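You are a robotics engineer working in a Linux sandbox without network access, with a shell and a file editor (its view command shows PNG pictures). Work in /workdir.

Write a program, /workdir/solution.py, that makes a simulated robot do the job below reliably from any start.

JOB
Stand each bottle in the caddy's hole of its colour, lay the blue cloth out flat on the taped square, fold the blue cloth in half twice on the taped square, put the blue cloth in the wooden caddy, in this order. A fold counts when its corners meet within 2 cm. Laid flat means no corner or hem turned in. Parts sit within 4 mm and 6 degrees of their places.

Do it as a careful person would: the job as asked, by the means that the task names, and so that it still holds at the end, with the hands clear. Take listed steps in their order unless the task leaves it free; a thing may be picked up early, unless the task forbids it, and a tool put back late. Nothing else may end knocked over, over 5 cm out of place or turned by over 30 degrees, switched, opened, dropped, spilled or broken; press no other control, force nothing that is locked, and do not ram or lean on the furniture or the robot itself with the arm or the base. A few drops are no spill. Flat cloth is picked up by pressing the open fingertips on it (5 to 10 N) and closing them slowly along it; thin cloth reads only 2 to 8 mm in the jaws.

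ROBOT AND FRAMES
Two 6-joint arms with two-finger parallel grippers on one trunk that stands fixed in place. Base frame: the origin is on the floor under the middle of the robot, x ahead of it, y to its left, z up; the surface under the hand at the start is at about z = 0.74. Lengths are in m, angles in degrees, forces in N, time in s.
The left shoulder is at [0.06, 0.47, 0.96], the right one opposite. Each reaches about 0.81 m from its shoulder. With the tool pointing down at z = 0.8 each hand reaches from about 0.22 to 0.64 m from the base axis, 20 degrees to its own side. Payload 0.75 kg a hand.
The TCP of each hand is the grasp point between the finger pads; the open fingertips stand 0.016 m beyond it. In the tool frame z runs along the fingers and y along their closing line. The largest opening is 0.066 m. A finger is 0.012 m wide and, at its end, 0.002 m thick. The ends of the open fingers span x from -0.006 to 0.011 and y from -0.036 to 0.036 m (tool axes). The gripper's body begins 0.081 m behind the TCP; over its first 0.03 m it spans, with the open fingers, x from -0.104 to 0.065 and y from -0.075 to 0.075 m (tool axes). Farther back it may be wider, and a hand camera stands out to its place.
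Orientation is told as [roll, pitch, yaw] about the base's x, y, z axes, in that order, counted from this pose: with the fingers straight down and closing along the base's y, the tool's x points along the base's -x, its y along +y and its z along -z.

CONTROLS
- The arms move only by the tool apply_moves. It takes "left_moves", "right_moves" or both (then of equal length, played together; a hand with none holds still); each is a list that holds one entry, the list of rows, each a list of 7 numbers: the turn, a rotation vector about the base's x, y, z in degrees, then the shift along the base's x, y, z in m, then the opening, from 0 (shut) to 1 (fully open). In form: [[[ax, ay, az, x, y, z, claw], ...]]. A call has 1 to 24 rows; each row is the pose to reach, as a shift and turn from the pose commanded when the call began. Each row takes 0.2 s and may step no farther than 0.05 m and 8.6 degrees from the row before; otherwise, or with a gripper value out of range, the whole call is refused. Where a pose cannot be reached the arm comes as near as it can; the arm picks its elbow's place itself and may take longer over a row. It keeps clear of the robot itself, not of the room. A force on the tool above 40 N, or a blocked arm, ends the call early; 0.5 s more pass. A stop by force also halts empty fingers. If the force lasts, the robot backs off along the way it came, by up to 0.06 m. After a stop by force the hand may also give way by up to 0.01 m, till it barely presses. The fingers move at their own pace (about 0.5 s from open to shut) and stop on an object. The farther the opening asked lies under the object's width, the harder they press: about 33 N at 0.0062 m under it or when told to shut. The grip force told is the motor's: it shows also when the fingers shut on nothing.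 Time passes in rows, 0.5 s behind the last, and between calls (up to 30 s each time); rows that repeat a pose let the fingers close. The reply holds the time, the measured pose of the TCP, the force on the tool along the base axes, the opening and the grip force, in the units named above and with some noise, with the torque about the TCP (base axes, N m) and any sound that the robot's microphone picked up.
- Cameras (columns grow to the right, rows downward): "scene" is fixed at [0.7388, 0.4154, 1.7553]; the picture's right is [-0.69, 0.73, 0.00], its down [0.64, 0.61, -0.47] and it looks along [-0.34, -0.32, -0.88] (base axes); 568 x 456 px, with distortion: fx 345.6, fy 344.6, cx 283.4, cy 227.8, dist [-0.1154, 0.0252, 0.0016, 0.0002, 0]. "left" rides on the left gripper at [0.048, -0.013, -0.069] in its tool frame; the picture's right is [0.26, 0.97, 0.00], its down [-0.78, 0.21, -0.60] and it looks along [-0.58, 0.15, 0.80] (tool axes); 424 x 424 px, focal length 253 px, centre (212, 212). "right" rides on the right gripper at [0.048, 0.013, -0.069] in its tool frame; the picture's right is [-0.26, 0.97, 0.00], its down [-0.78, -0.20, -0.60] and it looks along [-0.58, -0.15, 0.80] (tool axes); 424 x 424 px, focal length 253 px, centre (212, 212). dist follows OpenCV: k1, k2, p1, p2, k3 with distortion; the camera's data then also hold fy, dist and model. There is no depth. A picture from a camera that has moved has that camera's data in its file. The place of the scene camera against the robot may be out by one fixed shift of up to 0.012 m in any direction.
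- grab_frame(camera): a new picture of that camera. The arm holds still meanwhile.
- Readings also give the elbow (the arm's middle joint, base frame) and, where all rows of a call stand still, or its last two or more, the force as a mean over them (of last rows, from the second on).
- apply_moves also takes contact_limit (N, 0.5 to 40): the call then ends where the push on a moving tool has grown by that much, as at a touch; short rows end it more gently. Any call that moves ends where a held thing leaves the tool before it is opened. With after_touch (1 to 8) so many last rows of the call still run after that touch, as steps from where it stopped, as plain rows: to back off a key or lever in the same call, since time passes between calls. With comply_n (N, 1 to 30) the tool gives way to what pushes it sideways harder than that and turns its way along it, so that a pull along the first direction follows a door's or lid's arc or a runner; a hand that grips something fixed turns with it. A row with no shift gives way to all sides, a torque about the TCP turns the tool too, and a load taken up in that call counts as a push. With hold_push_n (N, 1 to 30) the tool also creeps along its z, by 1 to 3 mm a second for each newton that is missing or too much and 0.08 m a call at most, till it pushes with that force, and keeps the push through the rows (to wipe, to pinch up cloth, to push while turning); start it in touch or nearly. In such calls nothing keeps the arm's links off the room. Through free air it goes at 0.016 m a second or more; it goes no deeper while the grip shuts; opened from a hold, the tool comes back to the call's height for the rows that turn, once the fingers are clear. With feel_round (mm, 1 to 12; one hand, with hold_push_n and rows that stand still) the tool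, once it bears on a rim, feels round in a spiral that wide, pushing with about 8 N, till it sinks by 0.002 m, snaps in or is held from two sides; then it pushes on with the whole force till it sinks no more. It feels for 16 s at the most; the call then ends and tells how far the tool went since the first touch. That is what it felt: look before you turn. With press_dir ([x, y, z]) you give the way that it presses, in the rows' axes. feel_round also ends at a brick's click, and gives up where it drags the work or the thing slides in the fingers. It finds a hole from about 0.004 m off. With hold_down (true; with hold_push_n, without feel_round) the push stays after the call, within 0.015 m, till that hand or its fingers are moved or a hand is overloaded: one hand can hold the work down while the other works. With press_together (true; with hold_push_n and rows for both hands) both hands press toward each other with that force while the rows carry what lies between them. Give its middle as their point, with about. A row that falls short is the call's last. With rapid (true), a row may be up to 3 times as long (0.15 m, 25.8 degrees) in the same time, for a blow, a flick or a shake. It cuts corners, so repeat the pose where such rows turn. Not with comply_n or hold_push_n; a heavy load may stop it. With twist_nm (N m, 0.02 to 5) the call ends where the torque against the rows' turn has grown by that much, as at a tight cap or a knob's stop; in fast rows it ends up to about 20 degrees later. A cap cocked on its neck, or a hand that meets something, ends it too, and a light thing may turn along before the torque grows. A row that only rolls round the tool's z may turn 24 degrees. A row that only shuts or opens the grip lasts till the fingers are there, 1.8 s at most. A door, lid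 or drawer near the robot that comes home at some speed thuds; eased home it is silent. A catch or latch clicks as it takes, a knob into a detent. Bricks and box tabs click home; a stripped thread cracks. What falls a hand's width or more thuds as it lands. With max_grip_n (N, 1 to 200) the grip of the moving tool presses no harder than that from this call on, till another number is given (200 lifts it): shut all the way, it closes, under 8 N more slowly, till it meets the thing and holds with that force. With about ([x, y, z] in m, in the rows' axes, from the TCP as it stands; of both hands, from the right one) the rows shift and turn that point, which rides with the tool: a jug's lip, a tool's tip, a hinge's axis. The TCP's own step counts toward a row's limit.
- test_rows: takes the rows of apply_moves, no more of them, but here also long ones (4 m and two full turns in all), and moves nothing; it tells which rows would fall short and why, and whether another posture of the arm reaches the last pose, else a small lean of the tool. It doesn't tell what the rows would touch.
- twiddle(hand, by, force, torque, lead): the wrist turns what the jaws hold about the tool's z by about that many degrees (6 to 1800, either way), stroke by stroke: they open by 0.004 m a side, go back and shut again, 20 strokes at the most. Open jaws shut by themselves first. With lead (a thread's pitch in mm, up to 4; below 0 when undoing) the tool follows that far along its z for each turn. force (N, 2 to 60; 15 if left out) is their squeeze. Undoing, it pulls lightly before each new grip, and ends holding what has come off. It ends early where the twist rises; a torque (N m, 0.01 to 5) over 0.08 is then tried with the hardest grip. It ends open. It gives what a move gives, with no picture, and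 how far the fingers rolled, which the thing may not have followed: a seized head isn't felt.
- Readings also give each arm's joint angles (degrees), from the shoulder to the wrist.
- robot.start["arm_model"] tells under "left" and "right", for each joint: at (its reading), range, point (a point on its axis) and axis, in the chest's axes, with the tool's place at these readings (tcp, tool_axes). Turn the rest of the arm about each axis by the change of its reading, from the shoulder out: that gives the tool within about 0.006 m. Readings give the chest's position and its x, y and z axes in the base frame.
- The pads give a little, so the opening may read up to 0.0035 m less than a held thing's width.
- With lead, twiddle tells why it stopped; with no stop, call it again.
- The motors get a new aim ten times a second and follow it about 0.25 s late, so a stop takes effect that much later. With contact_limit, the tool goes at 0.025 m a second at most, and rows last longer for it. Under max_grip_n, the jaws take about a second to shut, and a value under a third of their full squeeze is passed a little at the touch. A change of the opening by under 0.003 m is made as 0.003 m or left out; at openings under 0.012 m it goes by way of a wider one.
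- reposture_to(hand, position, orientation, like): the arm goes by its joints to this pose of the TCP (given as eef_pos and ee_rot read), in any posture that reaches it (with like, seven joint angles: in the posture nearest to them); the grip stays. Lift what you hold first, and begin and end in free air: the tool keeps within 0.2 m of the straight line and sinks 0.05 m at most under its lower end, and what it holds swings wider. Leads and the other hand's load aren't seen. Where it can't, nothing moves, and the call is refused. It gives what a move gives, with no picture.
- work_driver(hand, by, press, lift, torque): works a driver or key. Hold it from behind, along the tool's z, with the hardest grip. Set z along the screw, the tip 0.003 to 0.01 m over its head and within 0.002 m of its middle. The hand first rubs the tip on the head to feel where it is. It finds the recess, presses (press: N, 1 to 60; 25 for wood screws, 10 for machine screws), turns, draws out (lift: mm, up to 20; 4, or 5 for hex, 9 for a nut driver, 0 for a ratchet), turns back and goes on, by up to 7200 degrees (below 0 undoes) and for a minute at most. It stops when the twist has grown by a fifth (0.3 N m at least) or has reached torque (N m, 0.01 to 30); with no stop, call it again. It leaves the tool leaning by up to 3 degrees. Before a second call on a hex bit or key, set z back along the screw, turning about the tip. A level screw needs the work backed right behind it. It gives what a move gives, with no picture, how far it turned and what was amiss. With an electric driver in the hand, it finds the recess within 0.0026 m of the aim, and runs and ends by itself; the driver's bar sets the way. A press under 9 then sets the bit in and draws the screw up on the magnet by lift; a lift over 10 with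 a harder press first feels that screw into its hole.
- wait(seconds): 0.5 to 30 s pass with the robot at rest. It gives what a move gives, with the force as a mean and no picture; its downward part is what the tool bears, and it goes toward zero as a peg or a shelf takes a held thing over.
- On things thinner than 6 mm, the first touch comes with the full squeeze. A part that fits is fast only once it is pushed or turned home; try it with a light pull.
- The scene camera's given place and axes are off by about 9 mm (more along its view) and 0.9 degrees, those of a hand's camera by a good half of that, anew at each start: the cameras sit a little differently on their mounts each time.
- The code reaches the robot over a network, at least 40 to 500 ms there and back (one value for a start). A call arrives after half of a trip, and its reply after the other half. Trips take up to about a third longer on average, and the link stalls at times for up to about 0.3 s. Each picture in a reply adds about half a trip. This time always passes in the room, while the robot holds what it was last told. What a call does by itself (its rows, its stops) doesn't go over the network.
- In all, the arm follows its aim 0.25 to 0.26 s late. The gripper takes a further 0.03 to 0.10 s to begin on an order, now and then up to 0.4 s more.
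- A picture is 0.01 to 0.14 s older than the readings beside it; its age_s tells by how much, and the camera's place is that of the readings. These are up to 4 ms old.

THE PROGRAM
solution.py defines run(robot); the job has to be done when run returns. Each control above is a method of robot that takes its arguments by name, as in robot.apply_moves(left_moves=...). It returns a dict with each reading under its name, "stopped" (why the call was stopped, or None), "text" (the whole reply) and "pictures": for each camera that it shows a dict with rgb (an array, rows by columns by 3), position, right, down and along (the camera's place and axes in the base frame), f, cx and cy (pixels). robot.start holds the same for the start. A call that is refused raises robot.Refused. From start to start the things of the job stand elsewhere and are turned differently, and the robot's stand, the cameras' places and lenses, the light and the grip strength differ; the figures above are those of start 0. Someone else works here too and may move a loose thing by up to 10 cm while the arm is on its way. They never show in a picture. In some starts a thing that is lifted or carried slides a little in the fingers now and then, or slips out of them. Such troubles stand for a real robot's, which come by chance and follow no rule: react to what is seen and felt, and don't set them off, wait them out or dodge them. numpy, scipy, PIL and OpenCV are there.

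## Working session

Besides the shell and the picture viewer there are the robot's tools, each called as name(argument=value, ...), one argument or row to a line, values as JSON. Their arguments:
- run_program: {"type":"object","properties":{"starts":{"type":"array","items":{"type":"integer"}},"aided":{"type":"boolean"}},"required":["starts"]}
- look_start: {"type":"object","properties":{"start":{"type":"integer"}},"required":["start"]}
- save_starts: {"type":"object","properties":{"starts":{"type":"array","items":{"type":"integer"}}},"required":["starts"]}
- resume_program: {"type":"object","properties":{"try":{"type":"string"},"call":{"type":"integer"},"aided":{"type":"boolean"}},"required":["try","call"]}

Start 0 reads:
t: 0.0
left_eef_pos: [0.3443, 0.082, 0.9841]
left_ee_rot: [0.6, 0.4, -0.1]
left_force: [-0.5, -0.6, -0.9]
left_torque: [-0.03, -0.01, 0.01]
left_opening: 0.066
left_grip_force: 0.1
left_joint angles: [53.8, 25.8, 0.0, 68.1, 0.0, 86.8, 53.7]
left_elbow: [0.1689, 0.3209, 1.2039]
right_eef_pos: [0.3031, -0.1834, 1.0828]
right_ee_rot: [-0.3, 0.3, 0.0]
right_force: [0.4, 0.3, -0.1]
right_torque: [0.03, 0.04, 0.03]
right_opening: 0.066
right_grip_force: 0.1
right_joint angles: [49.7, 3.7, 0.0, 81.1, 0.1, 95.7, 49.6]
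right_elbow: [0.111, -0.4101, 1.2561]
chest position: [0.0002, -0.0001, 0.9602]
chest axes: [[1.0, -0.0004, 0.0], [0.0004, 1.0, 0.0], [0.0, 0.0, 1.0]]
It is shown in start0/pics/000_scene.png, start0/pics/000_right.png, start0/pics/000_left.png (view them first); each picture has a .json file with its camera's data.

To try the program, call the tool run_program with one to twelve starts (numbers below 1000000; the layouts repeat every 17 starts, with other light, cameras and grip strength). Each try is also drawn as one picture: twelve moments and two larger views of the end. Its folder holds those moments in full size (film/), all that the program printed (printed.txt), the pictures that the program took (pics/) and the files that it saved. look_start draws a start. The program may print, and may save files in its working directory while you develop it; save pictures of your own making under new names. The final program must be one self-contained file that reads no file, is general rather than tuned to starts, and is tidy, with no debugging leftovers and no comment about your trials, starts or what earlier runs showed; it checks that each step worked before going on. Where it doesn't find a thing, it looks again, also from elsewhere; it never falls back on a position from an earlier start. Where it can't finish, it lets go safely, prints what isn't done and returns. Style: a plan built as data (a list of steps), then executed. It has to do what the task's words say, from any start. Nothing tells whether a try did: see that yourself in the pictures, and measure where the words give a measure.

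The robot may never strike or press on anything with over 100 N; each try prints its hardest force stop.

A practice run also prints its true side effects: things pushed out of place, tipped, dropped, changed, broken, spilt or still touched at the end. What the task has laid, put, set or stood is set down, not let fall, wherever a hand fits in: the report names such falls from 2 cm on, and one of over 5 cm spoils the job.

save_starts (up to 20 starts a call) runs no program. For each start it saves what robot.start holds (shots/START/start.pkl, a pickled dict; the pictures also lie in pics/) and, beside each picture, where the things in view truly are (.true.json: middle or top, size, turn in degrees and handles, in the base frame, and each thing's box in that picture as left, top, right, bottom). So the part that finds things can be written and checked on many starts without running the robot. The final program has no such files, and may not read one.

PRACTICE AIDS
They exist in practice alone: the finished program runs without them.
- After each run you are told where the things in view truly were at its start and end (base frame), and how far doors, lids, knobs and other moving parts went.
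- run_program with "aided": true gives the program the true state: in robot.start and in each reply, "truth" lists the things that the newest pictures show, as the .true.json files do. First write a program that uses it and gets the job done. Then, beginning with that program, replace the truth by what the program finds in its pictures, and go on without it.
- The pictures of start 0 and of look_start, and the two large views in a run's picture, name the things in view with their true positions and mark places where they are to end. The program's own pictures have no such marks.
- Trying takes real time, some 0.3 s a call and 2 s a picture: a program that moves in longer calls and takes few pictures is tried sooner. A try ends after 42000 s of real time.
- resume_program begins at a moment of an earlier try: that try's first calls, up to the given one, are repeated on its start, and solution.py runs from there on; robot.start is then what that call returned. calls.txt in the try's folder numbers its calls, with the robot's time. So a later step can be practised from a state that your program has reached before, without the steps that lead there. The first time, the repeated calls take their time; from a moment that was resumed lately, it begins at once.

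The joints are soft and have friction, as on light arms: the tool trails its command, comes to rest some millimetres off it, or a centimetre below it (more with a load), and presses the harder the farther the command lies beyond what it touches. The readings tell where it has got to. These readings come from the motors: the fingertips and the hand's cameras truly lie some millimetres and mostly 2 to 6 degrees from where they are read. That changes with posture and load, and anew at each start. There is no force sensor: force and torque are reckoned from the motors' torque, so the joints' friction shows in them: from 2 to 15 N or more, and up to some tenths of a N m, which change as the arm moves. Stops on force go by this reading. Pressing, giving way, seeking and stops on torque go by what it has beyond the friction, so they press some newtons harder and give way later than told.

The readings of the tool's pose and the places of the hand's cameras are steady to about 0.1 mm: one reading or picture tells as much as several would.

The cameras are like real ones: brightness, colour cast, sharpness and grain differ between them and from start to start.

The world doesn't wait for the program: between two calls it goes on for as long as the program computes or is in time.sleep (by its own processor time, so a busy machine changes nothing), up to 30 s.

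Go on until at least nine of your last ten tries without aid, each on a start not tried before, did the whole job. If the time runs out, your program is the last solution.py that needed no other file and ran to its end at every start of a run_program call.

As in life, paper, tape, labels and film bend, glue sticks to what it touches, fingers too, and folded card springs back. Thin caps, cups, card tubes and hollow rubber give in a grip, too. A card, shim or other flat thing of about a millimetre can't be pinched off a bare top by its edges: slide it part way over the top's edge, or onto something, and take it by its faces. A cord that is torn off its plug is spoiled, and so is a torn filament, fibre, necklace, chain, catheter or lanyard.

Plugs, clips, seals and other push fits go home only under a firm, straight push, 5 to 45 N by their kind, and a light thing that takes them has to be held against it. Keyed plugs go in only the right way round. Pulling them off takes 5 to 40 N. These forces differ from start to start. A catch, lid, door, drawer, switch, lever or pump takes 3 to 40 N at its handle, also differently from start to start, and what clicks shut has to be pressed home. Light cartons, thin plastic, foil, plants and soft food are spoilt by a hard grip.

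```bash
cd /workdir; ls -laR . | head -50; for f in start0/pics/*.json; do echo $f; cat $f; echo; done; nproc; free -g; python3 -V
```

```text
.:
total 16
drwxr-xr-x  4 agent agent 4096 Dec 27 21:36 .
drwxr-xr-x 22 root  root  4096 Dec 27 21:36 ..
drwxr-xr-x  2 agent agent 4096 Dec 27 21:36 pics
drwxr-xr-x  3 agent agent 4096 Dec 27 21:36 start0

./pics:
total 8
drwxr-xr-x 2 agent agent 4096 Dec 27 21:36 .
drwxr-xr-x 4 agent agent 4096 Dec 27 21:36 ..

./start0:
total 12
drwxr-xr-x 3 agent agent 4096 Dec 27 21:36 .
drwxr-xr-x 4 agent agent 4096 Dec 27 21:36 ..
drwxr-xr-x 2 agent agent 4096 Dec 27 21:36 pics

./start0/pics:
total 900
drwxr-xr-x 2 agent agent   4096 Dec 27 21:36 .
drwxr-xr-x 3 agent agent   4096 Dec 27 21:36 ..
-rw-r--r-- 1 agent agent    198 Jan  1  1970 000_left.json
-rw-r--r-- 1 agent agent 246424 Jan  1  1970 000_left.png
-rw-r--r-- 1 agent agent    201 Jan  1  1970 000_right.json
-rw-r--r-- 1 agent agent 278425 Jan  1  1970 000_right.png
-rw-r--r-- 1 agent agent    276 Jan  1  1970 000_scene.json
-rw-r--r-- 1 agent agent 370387 Jan  1  1970 000_scene.png
start0/pics/000_left.json
{"position": [0.2967, 0.0683, 1.0537], "right": [-0.2521, 0.9677, 0.0122], "down": [0.7794, 0.1955, 0.5953], "along": [0.5736, 0.1596, -0.8035], "f": 253.2, "cx": 212.0, "cy": 212.0, "age_s": 0.083}
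start0/pics/000_right.json
{"position": [0.2568, -0.1703, 1.1513], "right": [0.2574, 0.9663, -0.0061], "down": [0.7782, -0.2035, 0.5941], "along": [0.5729, -0.1577, -0.8043], "f": 253.2, "cx": 212.0, "cy": 212.0, "age_s": 0.098}
start0/pics/000_scene.json
{"position": [0.7388, 0.4154, 1.7553], "right": [-0.6863, 0.7273, 0.0], "down": [0.6434, 0.6071, -0.4664], "along": [-0.3392, -0.3201, -0.8846], "f": 345.6, "cx": 283.4, "cy": 227.8, "fy": 344.6, "dist": [-0.1154, 0.0252, 0.0016, 0.0002, 0], "model": "radial", "age_s": 0.099}
2
               total        used        free      shared  buff/cache   available
Mem:               3           0           3           0           0           3
Swap:              0           0           0
Python 3.13.15
```

View /workdir/start0/pics/000_scene.png

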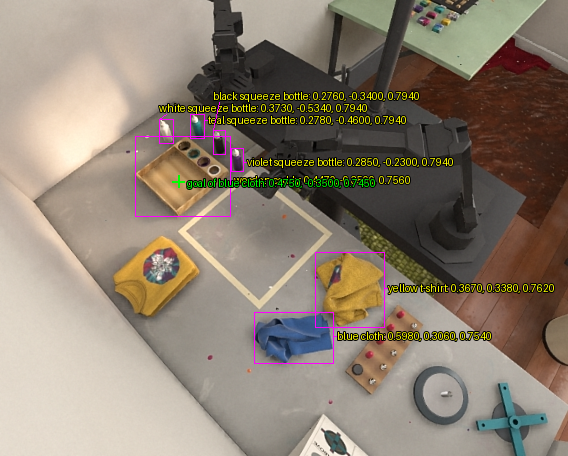

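View /workdir/start0/pics/000_right.png

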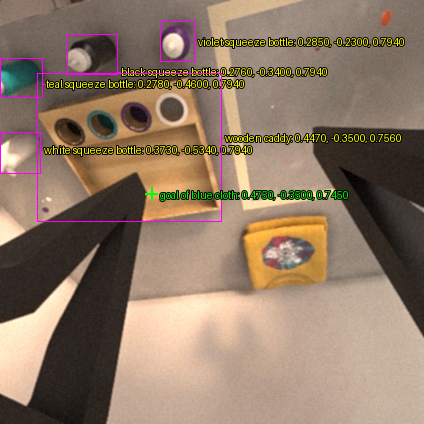

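View /workdir/start0/pics/000_left.png

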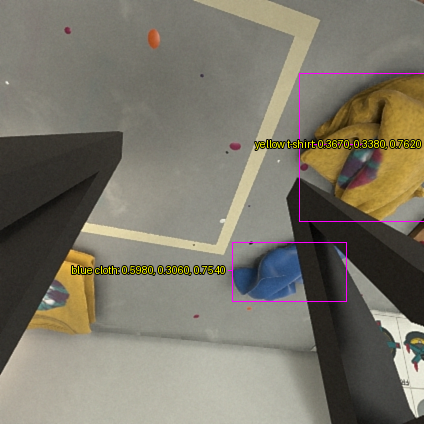

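save_starts(
  starts=[0,1,2,3,4,5,6,7,8,9,10,11,12,13,14,15,16],
)

```text
shots/0: start.pkl, pics/000_scene.true.json, pics/000_right.true.json, pics/000_left.true.json
shots/1: start.pkl, pics/000_scene.true.json, pics/000_right.true.json, pics/000_left.true.json
shots/2: start.pkl, pics/000_scene.true.json, pics/000_right.true.json, pics/000_left.true.json
shots/3: start.pkl, pics/000_scene.true.json, pics/000_right.true.json, pics/000_left.true.json
shots/4: start.pkl, pics/000_scene.true.json, pics/000_right.true.json, pics/000_left.true.json
shots/5: start.pkl, pics/000_scene.true.json, pics/000_right.true.json, pics/000_left.true.json
shots/6: start.pkl, pics/000_scene.true.json, pics/000_right.true.json, pics/000_left.true.json
shots/7: start.pkl, pics/000_scene.true.json, pics/000_right.true.json, pics/000_left.true.json
shots/8: start.pkl, pics/000_scene.true.json, pics/000_right.true.json, pics/000_left.true.json
shots/9: start.pkl, pics/000_scene.true.json, pics/000_right.true.json, pics/000_left.true.json
shots/10: start.pkl, pics/000_scene.true.json, pics/000_right.true.json, pics/000_left.true.json
shots/11: start.pkl, pics/000_scene.true.json, pics/000_right.true.json, pics/000_left.true.json
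shots/12: start.pkl, pics/000_scene.true.json, pics/000_right.true.json, pics/000_left.true.json
shots/13: start.pkl, pics/000_scene.true.json, pics/000_right.true.json, pics/000_left.true.json
shots/14: start.pkl, pics/000_scene.true.json, pics/000_right.true.json, pics/000_left.true.json
shots/15: start.pkl, pics/000_scene.true.json, pics/000_right.true.json, pics/000_left.true.json
shots/16: start.pkl, pics/000_scene.true.json, pics/000_right.true.json, pics/000_left.true.json
```

```bash
cd /workdir; python3 -c "
import numpy, scipy, cv2, PIL; print(numpy.__version__, scipy.__version__, cv2.__version__, PIL.__version__)"; pip list 2>/dev/null | head -50; which gcc g++ cc
```

```text
2.3.5 1.16.1 4.12.0 12.3.0which: no gcc in (/usr/local/sbin:/usr/local/bin:/usr/sbin:/usr/bin:/sbin:/bin)
which: no g++ in (/usr/local/sbin:/usr/local/bin:/usr/sbin:/usr/bin:/sbin:/bin)
which: no cc in (/usr/local/sbin:/usr/local/bin:/usr/sbin:/usr/bin:/sbin:/bin)
```

```bash
cd /workdir; ls shots/0 shots/0/pics; cat shots/0/pics/000_scene.true.json; echo; python3 -c "
import pickle
s=pickle.load(open('shots/0/start.pkl','rb'))
for k,v in s.items():
    if k=='pictures':
        for c,p in v.items(): print(c,{a:(b if a!='rgb' else b.shape) for a,b in p.items()})
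    else: print(k,':',v)
"
```

```text
shots/0:
pics
start.pkl

shots/0/pics:
000_left.json
000_left.png
000_left.true.json
000_right.json
000_right.png
000_right.true.json
000_scene.json
000_scene.png
000_scene.true.json
{"time_s": 0.0, "things": [{"name": "white squeeze bottle", "centre": [0.373, -0.534, 0.794], "size": [0.034, 0.034, 0.108], "yaw": 179.0, "tilt": 0, "foot_top_z": [0.74, 0.848], "box": [159, 119, 173, 143]}, {"name": "violet squeeze bottle", "centre": [0.285, -0.23, 0.794], "size": [0.034, 0.034, 0.108], "yaw": 158.0, "tilt": 0, "foot_top_z": [0.74, 0.848], "box": [231, 148, 243, 171]}, {"name": "teal squeeze bottle", "centre": [0.278, -0.46, 0.794], "size": [0.034, 0.034, 0.108], "yaw": 123.0, "tilt": 0, "foot_top_z": [0.74, 0.848], "box": [190, 114, 204, 138]}, {"name": "black squeeze bottle", "centre": [0.276, -0.34, 0.794], "size": [0.034, 0.034, 0.108], "yaw": 120.0, "tilt": 0, "foot_top_z": [0.74, 0.848], "box": [213, 130, 225, 154]}, {"name": "blue cloth", "centre": [0.598, 0.306, 0.754], "corners": [[0.63, 0.215, 0.745], [0.686, 0.298, 0.746], [0.543, 0.421, 0.741], [0.49, 0.329, 0.748]], "top_z": 0.79, "own_corners": [[0.627, 0.316, 0.741], [0.674, 0.26, 0.743], [0.549, 0.376, 0.774], [0.543, 0.421, 0.741]], "lies_open": 0.31, "box": [254, 312, 333, 363]}, {"name": "taped square", "top": [0.432, 0.0, 0.74], "size": [0.38, 0.34], "yaw": -90.0}, {"name": "wooden caddy", "top": [0.475, -0.35, 0.745], "size": [0.226, 0.169], "yaw": -90.0}, {"name": "yellow t-shirt", "centre": [0.367, 0.338, 0.762], "corners": [[0.398, 0.232, 0.75], [0.484, 0.393, 0.745], [0.349, 0.449, 0.755], [0.272, 0.334, 0.756]], "top_z": 0.805, "own_corners": [[0.344, 0.389, 0.743], [0.373, 0.334, 0.742], [0.305, 0.306, 0.741], [0.482, 0.382, 0.741]], "lies_open": 0.22, "neck":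 [0.402, 0.293, 0.742], "box": [315, 252, 384, 327]}, {"name": "wooden caddy", "centre": [0.447, -0.35, 0.756], "size": [0.236, 0.236, 0.032], "yaw": -90.0, "tilt": 0, "foot_top_z": [0.74, 0.772], "box": [135, 136, 230, 216]}]}
stopped : None
text : t: 0.0
left_eef_pos: [0.3443, 0.082, 0.9841]
left_ee_rot: [0.6, 0.4, -0.1]
left_force: [-0.5, -0.6, -0.9]
left_torque: [-0.03, -0.01, 0.01]
left_opening: 0.066
left_grip_force: 0.1
left_joint angles: [53.8, 25.8, 0.0, 68.1, 0.0, 86.8, 53.7]
left_elbow: [0.1689, 0.3209, 1.2039]
right_eef_pos: [0.3031, -0.1834, 1.0828]
right_ee_rot: [-0.3, 0.3, 0.0]
right_force: [0.4, 0.3, -0.1]
right_torque: [0.03, 0.04, 0.03]
right_opening: 0.066
right_grip_force: 0.1
right_joint angles: [49.7, 3.7, 0.0, 81.1, 0.1, 95.7, 49.6]
right_elbow: [0.111, -0.4101, 1.2561]
chest position: [0.0002, -0.0001, 0.9602]
chest axes: [[1.0, -0.0004, 0.0], [0.0004, 1.0, 0.0], [0.0, 0.0, 1.0]]
t : 0.0
left_eef_pos : [0.3443, 0.082, 0.9841]
left_ee_rot : [0.6, 0.4, -0.1]
left_force : [-0.5, -0.6, -0.9]
left_torque : [-0.03, -0.01, 0.01]
left_opening : 0.066
left_grip_force : 0.1
left_joint angles : [53.8, 25.8, 0.0, 68.1, 0.0, 86.8, 53.7]
left_elbow : [0.1689, 0.3209, 1.2039]
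right_eef_pos : [0.3031, -0.1834, 1.0828]
right_ee_rot : [-0.3, 0.3, 0.0]
right_force : [0.4, 0.3, -0.1]
right_torque : [0.03, 0.04, 0.03]
right_opening : 0.066
right_grip_force : 0.1
right_joint angles : [49.7, 3.7, 0.0, 81.1, 0.1, 95.7, 49.6]
right_elbow : [0.111, -0.4101, 1.2561]
chest position : [0.0002, -0.0001, 0.9602]
chest axes : [[1.0, -0.0004, 0.0], [0.0004, 1.0, 0.0], [0.0, 0.0, 1.0]]
scene {'position': array([0.7388, 0.4154, 1.7553]), 'right': array([-0.6863,  0.7273,  0.    ]), 'down': array([ 0.6434,  0.6071, -0.4664]), 'along': array([-0.3392, -0.3201, -0.8846]), 'f': 345.6, 'cx': 283.4, 'cy': 227.8, 'fy': 344.6, 'dist': array([-0.1154,  0.0252,  0.0016,  0.0002,  0.    ]), 'model': 'radial', 'age_s': 0.099, 'rgb': (456, 568, 3)}
right {'position': array([ 0.2568, -0.1703,  1.1513]), 'right': array([ 0.2574,  0.9663, -0.0061]), 'down': array([ 0.7782, -0.2035,  0.5941]), 'along': array([ 0.5729, -0.1577, -0.8043]), 'f': 253.2, 'cx': 212.0, 'cy': 212.0, 'age_s': 0.098, 'rgb': (424, 424, 3)}
left {'position': array([0.2967, 0.0683, 1.0537]), 'right': array([-0.2521,  0.9677,  0.0122]), 'down': array([0.7794, 0.1955, 0.5953]), 'along': array([ 0.5736,  0.1596, -0.8035]), 'f': 253.2, 'cx': 212.0, 'cy': 212.0, 'age_s': 0.083, 'rgb': (424, 424, 3)}
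arm_model : {'left': {'at': [53.77, 25.77, 0.0, 68.14, -0.03, 86.84, 53.65], 'range': [[-175.0, 175.0], [-104.0, 70.0], [0.0, 0.0], [2.0, 178.0], [-175.0, 175.0], [-105.0, 126.0], [-175.0, 175.0]], 'point': [[0.06, 0.47, -0.048], [0.06, 0.47, 0.0], [0.06, 0.47, 0.0], [0.1688, 0.3215, 0.2443], [0.2867, 0.1606, 0.2307], [0.3457, 0.0801, 0.2238], [0.3449, 0.0812, 0.1191]], 'axis': [[0.0, 0.0, -1.0], [0.8066, 0.591, 0.0], [0.0, 0.0, 0.0], [0.8066, 0.591, 0.0], [-0.5897, 0.8048, 0.0681], [0.8067, 0.591, 0.0006], [0.0072, -0.0108, 0.9999]], 'slides': [False, False, False, False, False, False, False], 'tcp': [0.3443, 0.0823, 0.0241], 'tool_axes': [[-1.0, 0.0013, 0.0064], [0.0013, 0.9999, 0.0108], [-0.0064, 0.0108, -0.9999]]}, 'right': {'at': [49.69, 3.71, 0.0, 81.13, 0.09, 95.66, 49.58], 'range': [[-175.0, 175.0], [-104.0, 70.0], [0.0, 0.0], [2.0, 178.0], [-175.0, 175.0], [-105.0, 126.0], [-175.0, 175.0]], 'point': [[0.06, -0.47, -0.0481], [0.06, -0.47, 0.0], [0.06, -0.47, 0.0], [0.111, -0.4099, 0.2955], [0.2399, -0.258, 0.3135], [0.3043, -0.1821, 0.3225], [0.3036, -0.1826, 0.2178]], 'axis': [[0.0, 0.0, 1.0], [-0.7625, 0.647, 0.0], [0.0, 0.0, 0.0], [-0.7625, 0.647, 0.0], [0.6444, 0.7594, 0.09], [-0.7626, 0.6469, 0.0015], [-0.0067, -0.0057, -1.0]], 'slides': [False, False, False, False, False, False, False], 'tcp': [0.303, -0.1832, 0.1228], 'tool_axes': [[-1.0, -0.0011, 0.006], [-0.0011, 1.0, -0.0056], [-0.006, -0.0057, -1.0]]}}
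```

```bash
cd /workdir; mkdir -p tmp; python3 -c "
import pickle, numpy as np, cv2
ims=[]
for i in range(17):
    s=pickle.load(open(f'shots/{i}/start.pkl','rb'))
    im=np.ascontiguousarray(s['pictures']['scene']['rgb'][:,:,::-1])
    cv2.putText(im,str(i),(10,30),0,1,(0,0,255),2)
    print(im.shape)
    ims.append(cv2.resize(im,(568,456)))
ims.append(ims[0]*0)
for k in range(3):
    g=np.vstack([np.hstack(ims[k*6:k*6+3]),np.hstack(ims[k*6+3:k*6+6])])
    cv2.imwrite(f'tmp/m{k}.png',g)
"
```

```text
(456, 568, 3)
(456, 568, 3)
(456, 568, 3)
(456, 568, 3)
(456, 568, 3)
(456, 568, 3)
(456, 568, 3)
(456, 568, 3)
(456, 568, 3)
(456, 568, 3)
(456, 568, 3)
(456, 568, 3)
(456, 568, 3)
(456, 568, 3)
(456, 568, 3)
(456, 568, 3)
(456, 568, 3)
```

View /workdir/tmp/m0.png

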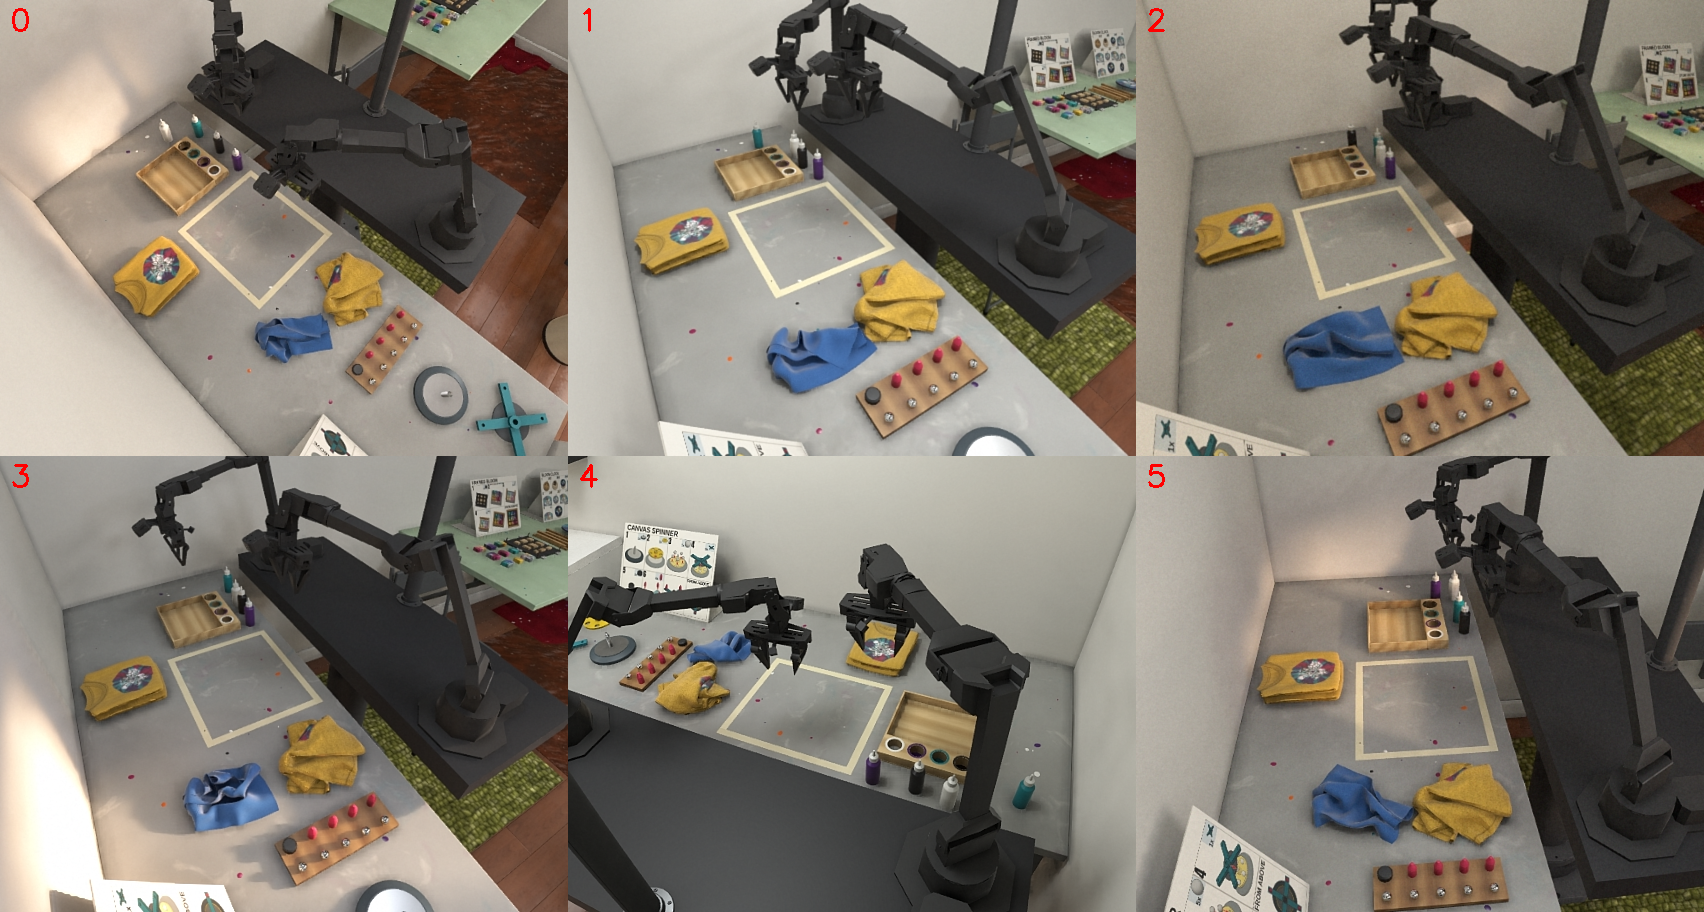

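View /workdir/tmp/m1.png

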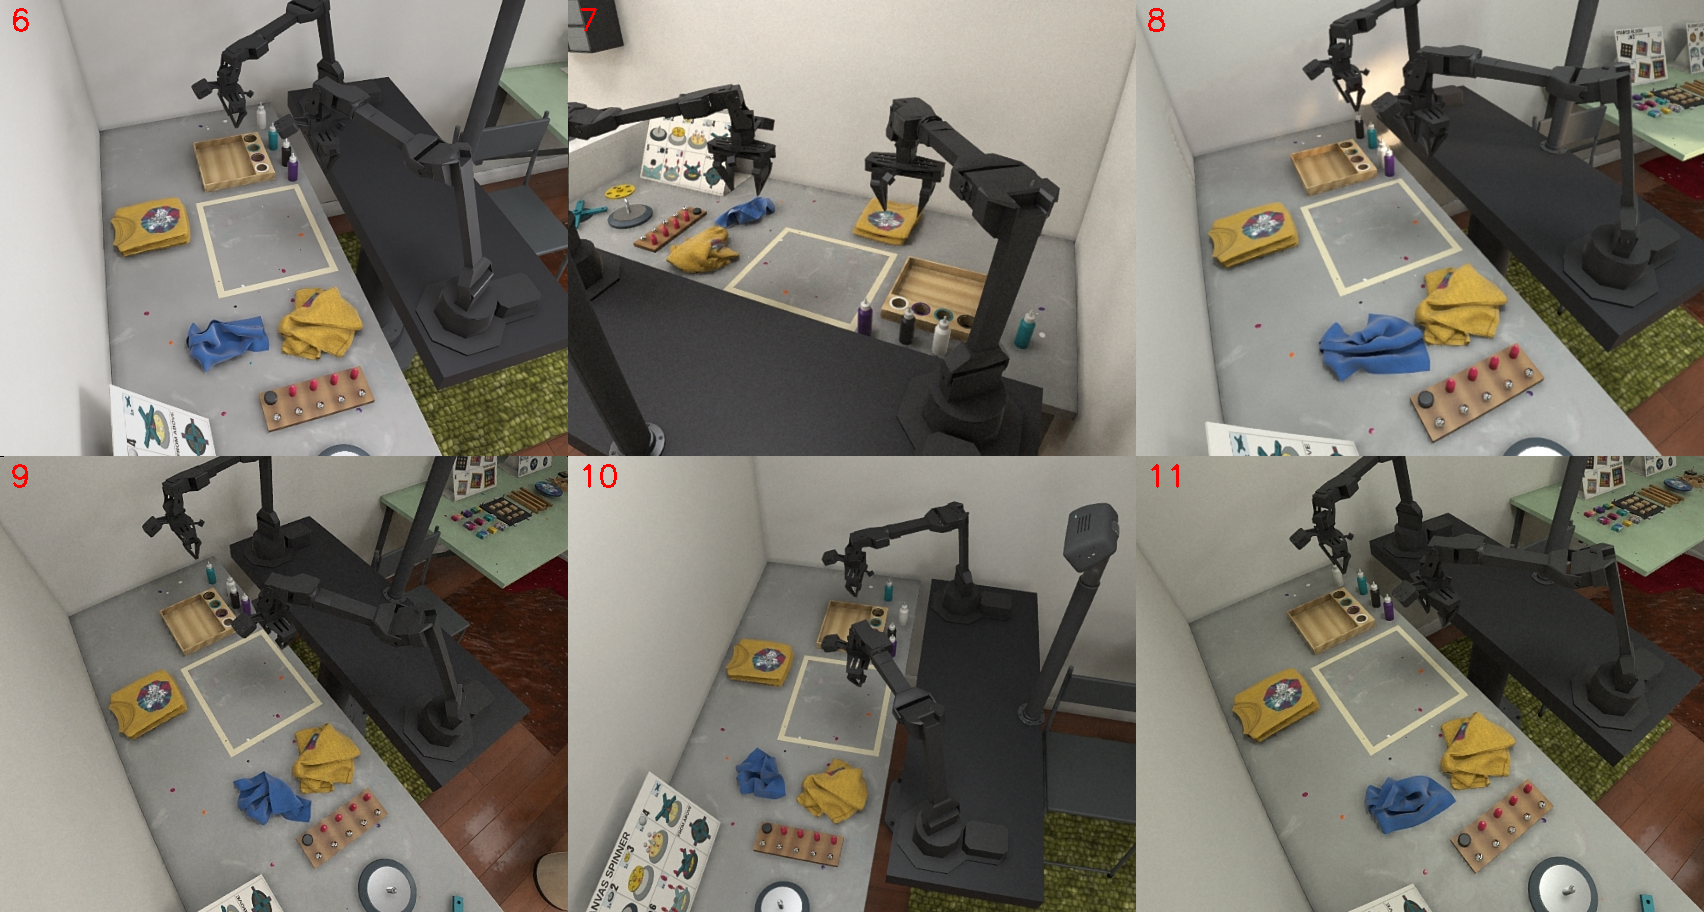

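View /workdir/tmp/m2.png

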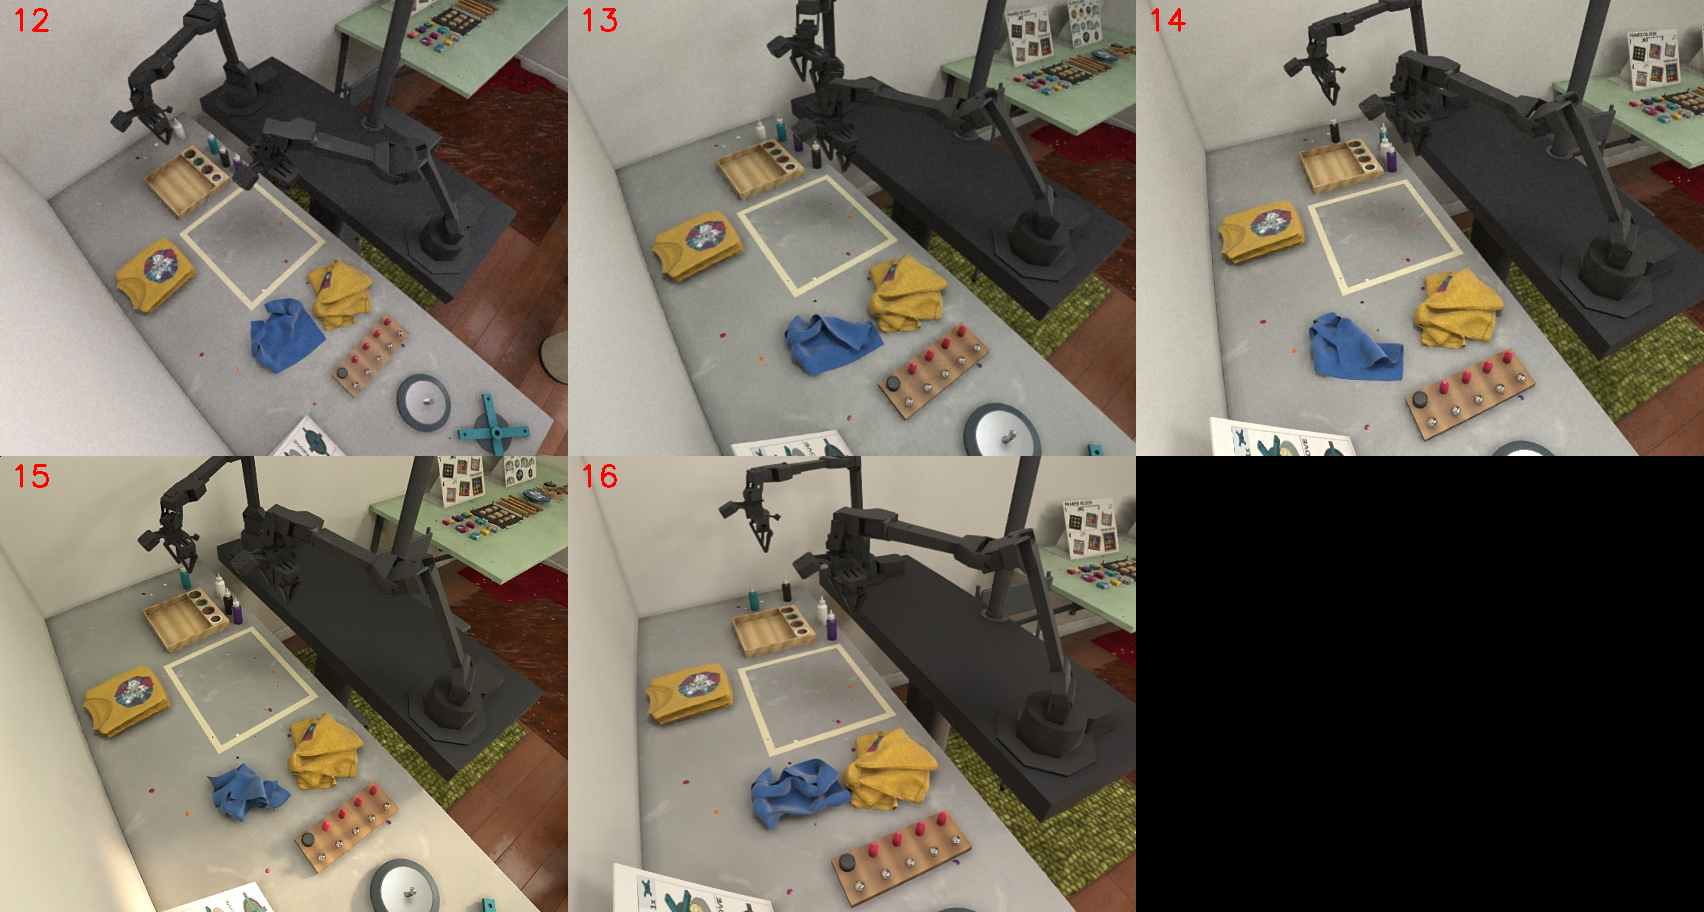

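```bash
cd /workdir; python3 -c "
import json,pickle
for i in range(17):
    t=json.load(open(f'shots/{i}/pics/000_scene.true.json'))
    s=pickle.load(open(f'shots/{i}/start.pkl','rb'))
    print('==',i, s['left_eef_pos'],s['right_eef_pos'],s['pictures']['scene']['position'],s['chest position'])
    for x in t['things']:
        if 'bottle' in x['name']: print('  ',x['name'][:-15],x['centre'],x['size'])
        elif 'cloth' in x['name']: print('  ',x['name'],x['centre'],x['top_z'],x['own_corners'],x['lies_open'])
        elif 'shirt' in x['name']: print('  ',x['name'],x['centre'])
        else: print('  ',x['name'],x.get('top'),x.get('centre'),x.get('size'),x.get('yaw'))
"
```

```text
== 0 [0.3443, 0.082, 0.9841] [0.3031, -0.1834, 1.0828] [0.7388 0.4154 1.7553] [0.0002, -0.0001, 0.9602]
   white [0.373, -0.534, 0.794] [0.034, 0.034, 0.108]
   violet [0.285, -0.23, 0.794] [0.034, 0.034, 0.108]
   teal [0.278, -0.46, 0.794] [0.034, 0.034, 0.108]
   black [0.276, -0.34, 0.794] [0.034, 0.034, 0.108]
   blue cloth [0.598, 0.306, 0.754] 0.79 [[0.627, 0.316, 0.741], [0.674, 0.26, 0.743], [0.549, 0.376, 0.774], [0.543, 0.421, 0.741]] 0.31
   taped square [0.432, 0.0, 0.74] None [0.38, 0.34] -90.0
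   wooden caddy [0.475, -0.35, 0.745] None [0.226, 0.169] -90.0
   yellow t-shirt [0.367, 0.338, 0.762]
   wooden caddy None [0.447, -0.35, 0.756] [0.236, 0.236, 0.032] -90.0
== 1 [0.2893, 0.0285, 1.0802] [0.3406, -0.2417, 1.0147] [0.7485 0.7577 1.4355] [-0.0001, -0.0001, 0.96]
   white [0.284, -0.398, 0.794] [0.034, 0.034, 0.108]
   violet [0.278, -0.226, 0.794] [0.034, 0.034, 0.108]
   teal [0.374, -0.544, 0.794] [0.034, 0.034, 0.108]
   black [0.291, -0.319, 0.794] [0.034, 0.034, 0.108]
   blue cloth [0.594, 0.363, 0.754] 0.788 [[0.625, 0.37, 0.741], [0.676, 0.319, 0.746], [0.557, 0.425, 0.743], [0.476, 0.422, 0.747]] 0.3
   taped square [0.432, 0.0, 0.74] None [0.38, 0.34] -90.0
   wooden caddy [0.475, -0.35, 0.745] None [0.226, 0.169] -90.0
   wooden caddy None [0.447, -0.35, 0.756] [0.236, 0.236, 0.032] -90.0
   yellow t-shirt [0.367, 0.338, 0.762]
== 2 [0.2891, 0.0255, 1.0488] [0.2985, -0.1908, 1.0864] [0.6424 0.8238 1.4014] [0.0002, 0.0, 0.9598]
   white [0.273, -0.344, 0.794] [0.034, 0.034, 0.108]
   violet [0.272, -0.252, 0.794] [0.034, 0.034, 0.108]
   teal [0.26, -0.41, 0.794] [0.034, 0.034, 0.108]
   black [0.329, -0.507, 0.794] [0.034, 0.034, 0.108]
   blue cloth [0.6, 0.335, 0.754] 0.792 [[0.644, 0.372, 0.741], [0.694, 0.321, 0.748], [0.484, 0.256, 0.741], [0.487, 0.41, 0.743]] 0.42
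   taped square [0.432, 0.0, 0.74] None [0.38, 0.34] -90.0
   wooden caddy [0.475, -0.35, 0.745] None [0.226, 0.169] -90.0
   wooden caddy None [0.447, -0.35, 0.756] [0.236, 0.236, 0.032] -90.0
   yellow t-shirt [0.367, 0.338, 0.762]
== 3 [0.2881, 0.0329, 1.0414] [0.4689, -0.3592, 0.9867] [0.6911 0.7419 1.4939] [-0.0002, -0.0001, 0.9599]
   white [0.279, -0.382, 0.794] [0.034, 0.034, 0.108]
   violet [0.289, -0.243, 0.794] [0.034, 0.034, 0.108]
   teal [0.269, -0.492, 0.794] [0.034, 0.034, 0.108]
   black [0.28, -0.326, 0.794] [0.034, 0.034, 0.108]
   blue cloth [0.623, 0.334, 0.756] 0.796 [[0.648, 0.353, 0.741], [0.702, 0.3, 0.742], [0.635, 0.268, 0.743], [0.522, 0.42, 0.741]] 0.35
   taped square [0.432, 0.0, 0.74] None [0.38, 0.34] -90.0
   wooden caddy [0.475, -0.35, 0.745] None [0.226, 0.169] -90.0
   wooden caddy None [0.447, -0.35, 0.756] [0.236, 0.236, 0.032] -90.0
   yellow t-shirt [0.367, 0.338, 0.762]
   folded yellow t-shirt [0.755, -0.113, 0.771]
   folded yellow t-shirt [0.753, -0.11, 0.75]
== 4 [0.3527, 0.0215, 0.954] [0.3531, -0.2239, 1.0684] [-0.3507 -0.4326  1.6234] [0.0, 0.0, 0.9599]
   white [0.262, -0.423, 0.794] [0.034, 0.034, 0.108]
   violet [0.267, -0.244, 0.794] [0.034, 0.034, 0.108]
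   teal [0.321, -0.581, 0.794] [0.034, 0.034, 0.108]
   black [0.277, -0.345, 0.794] [0.034, 0.034, 0.108]
   blue cloth [0.567, 0.361, 0.757] 0.785 [[0.593, 0.371, 0.741], [0.634, 0.263, 0.763], [0.587, 0.404, 0.767], [0.513, 0.47, 0.742]] 0.31
   taped square [0.432, 0.0, 0.74] None [0.38, 0.34] -90.0
   wooden caddy [0.475, -0.35, 0.745] None [0.226, 0.169] -90.0
   wooden caddy None [0.447, -0.35, 0.756] [0.236, 0.236, 0.032] -90.0
   yellow t-shirt [0.367, 0.338, 0.762]
== 5 [0.2852, 0.0544, 1.0741] [0.3272, -0.2612, 1.0486] [0.526  1.0826 1.701 ] [0.0001, 0.0001, 0.9599]
   white [0.276, -0.516, 0.794] [0.034, 0.034, 0.108]
   violet [0.338, -0.51, 0.794] [0.034, 0.034, 0.108]
   teal [0.28, -0.378, 0.794] [0.034, 0.034, 0.108]
   black [0.271, -0.316, 0.794] [0.034, 0.034, 0.108]
   blue cloth [0.596, 0.331, 0.756] 0.788 [[0.639, 0.333, 0.741], [0.644, 0.198, 0.741], [0.507, 0.393, 0.776], [0.528, 0.427, 0.741]] 0.39
   taped square [0.432, 0.0, 0.74] None [0.38, 0.34] -90.0
   wooden caddy [0.475, -0.35, 0.745] None [0.226, 0.169] -90.0
   wooden caddy None [0.447, -0.35, 0.756] [0.236, 0.236, 0.032] -90.0
   yellow t-shirt [0.367, 0.338, 0.762]
== 6 [0.2835, 0.0625, 1.0453] [0.4474, -0.2825, 0.98] [0.6345 0.9581 1.8289] [-0.0, -0.0001, 0.96]
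   white [0.298, -0.535, 0.794] [0.034, 0.034, 0.108]
   violet [0.272, -0.218, 0.794] [0.034, 0.034, 0.108]
   teal [0.29, -0.399, 0.794] [0.034, 0.034, 0.108]
   black [0.271, -0.299, 0.794] [0.034, 0.034, 0.108]
   blue cloth [0.616, 0.323, 0.758] 0.797 [[0.647, 0.342, 0.741], [0.705, 0.318, 0.743], [0.512, 0.32, 0.764], [0.514, 0.376, 0.741]] 0.28
   taped square [0.432, 0.0, 0.74] None [0.38, 0.34] -90.0
   wooden caddy [0.475, -0.35, 0.745] None [0.226, 0.169] -90.0
   wooden caddy None [0.447, -0.35, 0.756] [0.236, 0.236, 0.032] -90.0
   yellow t-shirt [0.367, 0.338, 0.762]
   folded yellow t-shirt [0.755, -0.113, 0.771]
   folded yellow t-shirt [0.753, -0.11, 0.75]
== 7 [0.2791, 0.0807, 1.0648] [0.3224, -0.2665, 1.07] [-0.413  -0.4662  1.5125] [-0.0002, 0.0, 0.9599]
   white [0.281, -0.391, 0.794] [0.034, 0.034, 0.108]
   violet [0.271, -0.213, 0.794] [0.034, 0.034, 0.108]
   teal [0.373, -0.566, 0.794] [0.034, 0.034, 0.108]
   black [0.283, -0.311, 0.794] [0.034, 0.034, 0.108]
   blue cloth [0.624, 0.342, 0.758] 0.796 [[0.656, 0.337, 0.741], [0.698, 0.29, 0.743], [0.625, 0.294, 0.758], [0.539, 0.437, 0.741]] 0.28
   taped square [0.432, 0.0, 0.74] None [0.38, 0.34] -90.0
   wooden caddy [0.475, -0.35, 0.745] None [0.226, 0.169] -90.0
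   wooden caddy None [0.447, -0.35, 0.756] [0.236, 0.236, 0.032] -90.0
   yellow t-shirt [0.367, 0.338, 0.762]
== 8 [0.3418, 0.0941, 1.0188] [0.3872, -0.24, 1.0105] [0.6958 0.773  1.4495] [0.0, -0.0002, 0.9601]
   white [0.284, -0.285, 0.794] [0.034, 0.034, 0.108]
   violet [0.286, -0.227, 0.794] [0.034, 0.034, 0.108]
   teal [0.267, -0.426, 0.794] [0.034, 0.034, 0.108]
   black [0.28, -0.522, 0.794] [0.034, 0.034, 0.108]
   blue cloth [0.599, 0.345, 0.753] 0.78 [[0.631, 0.347, 0.741], [0.679, 0.306, 0.741], [0.56, 0.266, 0.741], [0.505, 0.451, 0.741]] 0.37
   taped square [0.432, 0.0, 0.74] None [0.38, 0.34] -90.0
   wooden caddy [0.475, -0.35, 0.745] None [0.226, 0.169] -90.0
   wooden caddy None [0.447, -0.35, 0.756] [0.236, 0.236, 0.032] -90.0
   yellow t-shirt [0.367, 0.338, 0.762]
== 9 [0.3513, 0.0428, 0.9823] [0.4094, -0.3702, 1.0455] [0.6539 0.5381 1.7143] [0.0, -0.0001, 0.9599]
   white [0.273, -0.414, 0.794] [0.034, 0.034, 0.108]
   violet [0.273, -0.294, 0.794] [0.034, 0.034, 0.108]
   teal [0.306, -0.534, 0.794] [0.034, 0.034, 0.108]
   black [0.29, -0.352, 0.794] [0.034, 0.034, 0.108]
   blue cloth [0.567, 0.361, 0.757] 0.785 [[0.593, 0.371, 0.741], [0.634, 0.263, 0.763], [0.587, 0.404, 0.767], [0.513, 0.47, 0.742]] 0.31
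   taped square [0.432, 0.0, 0.74] None [0.38, 0.34] -90.0
   wooden caddy [0.475, -0.35, 0.745] None [0.226, 0.169] -90.0
   wooden caddy None [0.447, -0.35, 0.756] [0.236, 0.236, 0.032] -90.0
   yellow t-shirt [0.367, 0.338, 0.762]
== 10 [0.343, 0.0888, 1.0168] [0.426, -0.2982, 1.0124] [0.1688 1.0975 2.2827] [0.0001, 0.0, 0.96]
   white [0.264, -0.428, 0.794] [0.034, 0.034, 0.108]
   violet [0.285, -0.254, 0.794] [0.034, 0.034, 0.108]
   teal [0.34, -0.55, 0.794] [0.034, 0.034, 0.108]
   black [0.295, -0.314, 0.794] [0.034, 0.034, 0.108]
   blue cloth [0.613, 0.335, 0.762] 0.821 [[0.635, 0.346, 0.741], [0.66, 0.231, 0.741], [0.653, 0.345, 0.798], [0.528, 0.386, 0.741]] 0.3
   taped square [0.432, 0.0, 0.74] None [0.38, 0.34] -90.0
   wooden caddy [0.475, -0.35, 0.745] None [0.226, 0.169] -90.0
   wooden caddy None [0.447, -0.35, 0.756] [0.236, 0.236, 0.032] -90.0
   yellow t-shirt [0.367, 0.338, 0.762]
   folded yellow t-shirt [0.755, -0.113, 0.771]
== 11 [0.3482, 0.0633, 0.9783] [0.4505, -0.2922, 0.9922] [0.7836 0.6213 1.6096] [0.0001, 0.0001, 0.9598]
   white [0.369, -0.534, 0.794] [0.034, 0.034, 0.108]
   violet [0.317, -0.239, 0.794] [0.034, 0.034, 0.108]
   teal [0.319, -0.426, 0.794] [0.034, 0.034, 0.108]
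   black [0.318, -0.329, 0.794] [0.034, 0.034, 0.108]
   blue cloth [0.66, 0.342, 0.756] 0.795 [[0.687, 0.364, 0.741], [0.733, 0.297, 0.755], [0.724, 0.338, 0.794], [0.547, 0.42, 0.741]] 0.32
   taped square [0.482, 0.0, 0.74] None [0.38, 0.34] -90.0
   wooden caddy [0.525, -0.35, 0.745] None [0.226, 0.169] -90.0
   wooden caddy None [0.497, -0.35, 0.756] [0.236, 0.236, 0.032] -90.0
   yellow t-shirt [0.417, 0.338, 0.762]
== 12 [0.3512, 0.048, 1.0267] [0.4731, -0.351, 1.0101] [0.7067 0.4637 1.7487] [0.0001, 0.0, 0.9602]
   white [0.323, -0.564, 0.794] [0.034, 0.034, 0.108]
   violet [0.273, -0.246, 0.794] [0.034, 0.034, 0.108]
   teal [0.274, -0.399, 0.794] [0.034, 0.034, 0.108]
   black [0.286, -0.313, 0.794] [0.034, 0.034, 0.108]
   blue cloth [0.593, 0.301, 0.752] 0.785 [[0.635, 0.321, 0.741], [0.625, 0.212, 0.741], [0.561, 0.204, 0.746], [0.503, 0.41, 0.741]] 0.47
   taped square [0.432, 0.0, 0.74] None [0.38, 0.34] -90.0
   wooden caddy [0.475, -0.35, 0.745] None [0.226, 0.169] -90.0
   wooden caddy None [0.447, -0.35, 0.756] [0.236, 0.236, 0.032] -90.0
   yellow t-shirt [0.367, 0.338, 0.762]
   folded yellow t-shirt [0.755, -0.113, 0.771]
   folded yellow t-shirt [0.753, -0.11, 0.75]
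== 13 [0.3529, 0.0209, 0.9534] [0.2975, -0.1918, 1.0878] [0.7661 0.6833 1.5196] [-0.0001, 0.0002, 0.9601]
   white [0.359, -0.512, 0.794] [0.034, 0.034, 0.108]
   violet [0.267, -0.386, 0.794] [0.034, 0.034, 0.108]
   teal [0.286, -0.487, 0.794] [0.034, 0.034, 0.108]
   black [0.267, -0.251, 0.794] [0.034, 0.034, 0.108]
   blue cloth [0.598, 0.334, 0.755] 0.788 [[0.63, 0.341, 0.741], [0.674, 0.286, 0.743], [0.562, 0.406, 0.765], [0.497, 0.418, 0.741]] 0.32
   taped square [0.432, 0.0, 0.74] None [0.38, 0.34] -90.0
   wooden caddy [0.475, -0.35, 0.745] None [0.226, 0.169] -90.0
   yellow t-shirt [0.367, 0.338, 0.762]
   wooden caddy None [0.447, -0.35, 0.756] [0.236, 0.236, 0.032] -90.0
== 14 [0.3524, 0.0374, 1.0151] [0.4433, -0.3682, 0.9969] [0.676  0.7665 1.4737] [0.0, -0.0, 0.9601]
   white [0.286, -0.322, 0.794] [0.034, 0.034, 0.108]
   violet [0.288, -0.26, 0.794] [0.034, 0.034, 0.108]
   teal [0.261, -0.401, 0.794] [0.034, 0.034, 0.108]
   black [0.409, -0.543, 0.794] [0.034, 0.034, 0.108]
   blue cloth [0.635, 0.33, 0.752] 0.792 [[0.654, 0.331, 0.741], [0.69, 0.265, 0.741], [0.663, 0.388, 0.743], [0.557, 0.447, 0.741]] 0.32
   taped square [0.432, 0.0, 0.74] None [0.38, 0.34] -90.0
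   wooden caddy [0.475, -0.35, 0.745] None [0.226, 0.169] -90.0
   wooden caddy None [0.447, -0.35, 0.756] [0.236, 0.236, 0.032] -90.0
   yellow t-shirt [0.367, 0.338, 0.762]
== 15 [0.2885, 0.0238, 1.0396] [0.4189, -0.32, 0.9844] [0.7187 0.6484 1.5911] [-0.0001, -0.0001, 0.9599]
   white [0.272, -0.4, 0.794] [0.034, 0.034, 0.108]
   violet [0.293, -0.238, 0.794] [0.034, 0.034, 0.108]
   teal [0.356, -0.541, 0.794] [0.034, 0.034, 0.108]
   black [0.291, -0.303, 0.794] [0.034, 0.034, 0.108]
   blue cloth [0.6, 0.326, 0.761] 0.812 [[0.62, 0.335, 0.741], [0.66, 0.24, 0.766], [0.644, 0.33, 0.785], [0.509, 0.393, 0.741]] 0.25
   taped square [0.432, 0.0, 0.74] None [0.38, 0.34] -90.0
   wooden caddy [0.475, -0.35, 0.745] None [0.226, 0.169] -90.0
   wooden caddy None [0.447, -0.35, 0.756] [0.236, 0.236, 0.032] -90.0
   yellow t-shirt [0.367, 0.338, 0.762]
   folded yellow t-shirt [0.755, -0.113, 0.771]
== 16 [0.3476, 0.0689, 1.0174] [0.4323, -0.3879, 1.0409] [0.6677 0.8023 1.4222] [-0.0001, 0.0, 0.9598]
   white [0.263, -0.338, 0.794] [0.034, 0.034, 0.108]
   violet [0.272, -0.231, 0.794] [0.034, 0.034, 0.108]
   teal [0.461, -0.556, 0.794] [0.034, 0.034, 0.108]
   black [0.326, -0.573, 0.794] [0.034, 0.034, 0.108]
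   blue cloth [0.586, 0.317, 0.761] 0.797 [[0.619, 0.326, 0.741], [0.665, 0.276, 0.747], [0.589, 0.283, 0.793], [0.481, 0.377, 0.741]] 0.28
   taped square [0.432, 0.0, 0.74] None [0.38, 0.34] -90.0
   wooden caddy [0.475, -0.35, 0.745] None [0.226, 0.169] -90.0
   wooden caddy None [0.447, -0.35, 0.756] [0.236, 0.236, 0.032] -90.0
   yellow t-shirt [0.367, 0.338, 0.762]
```

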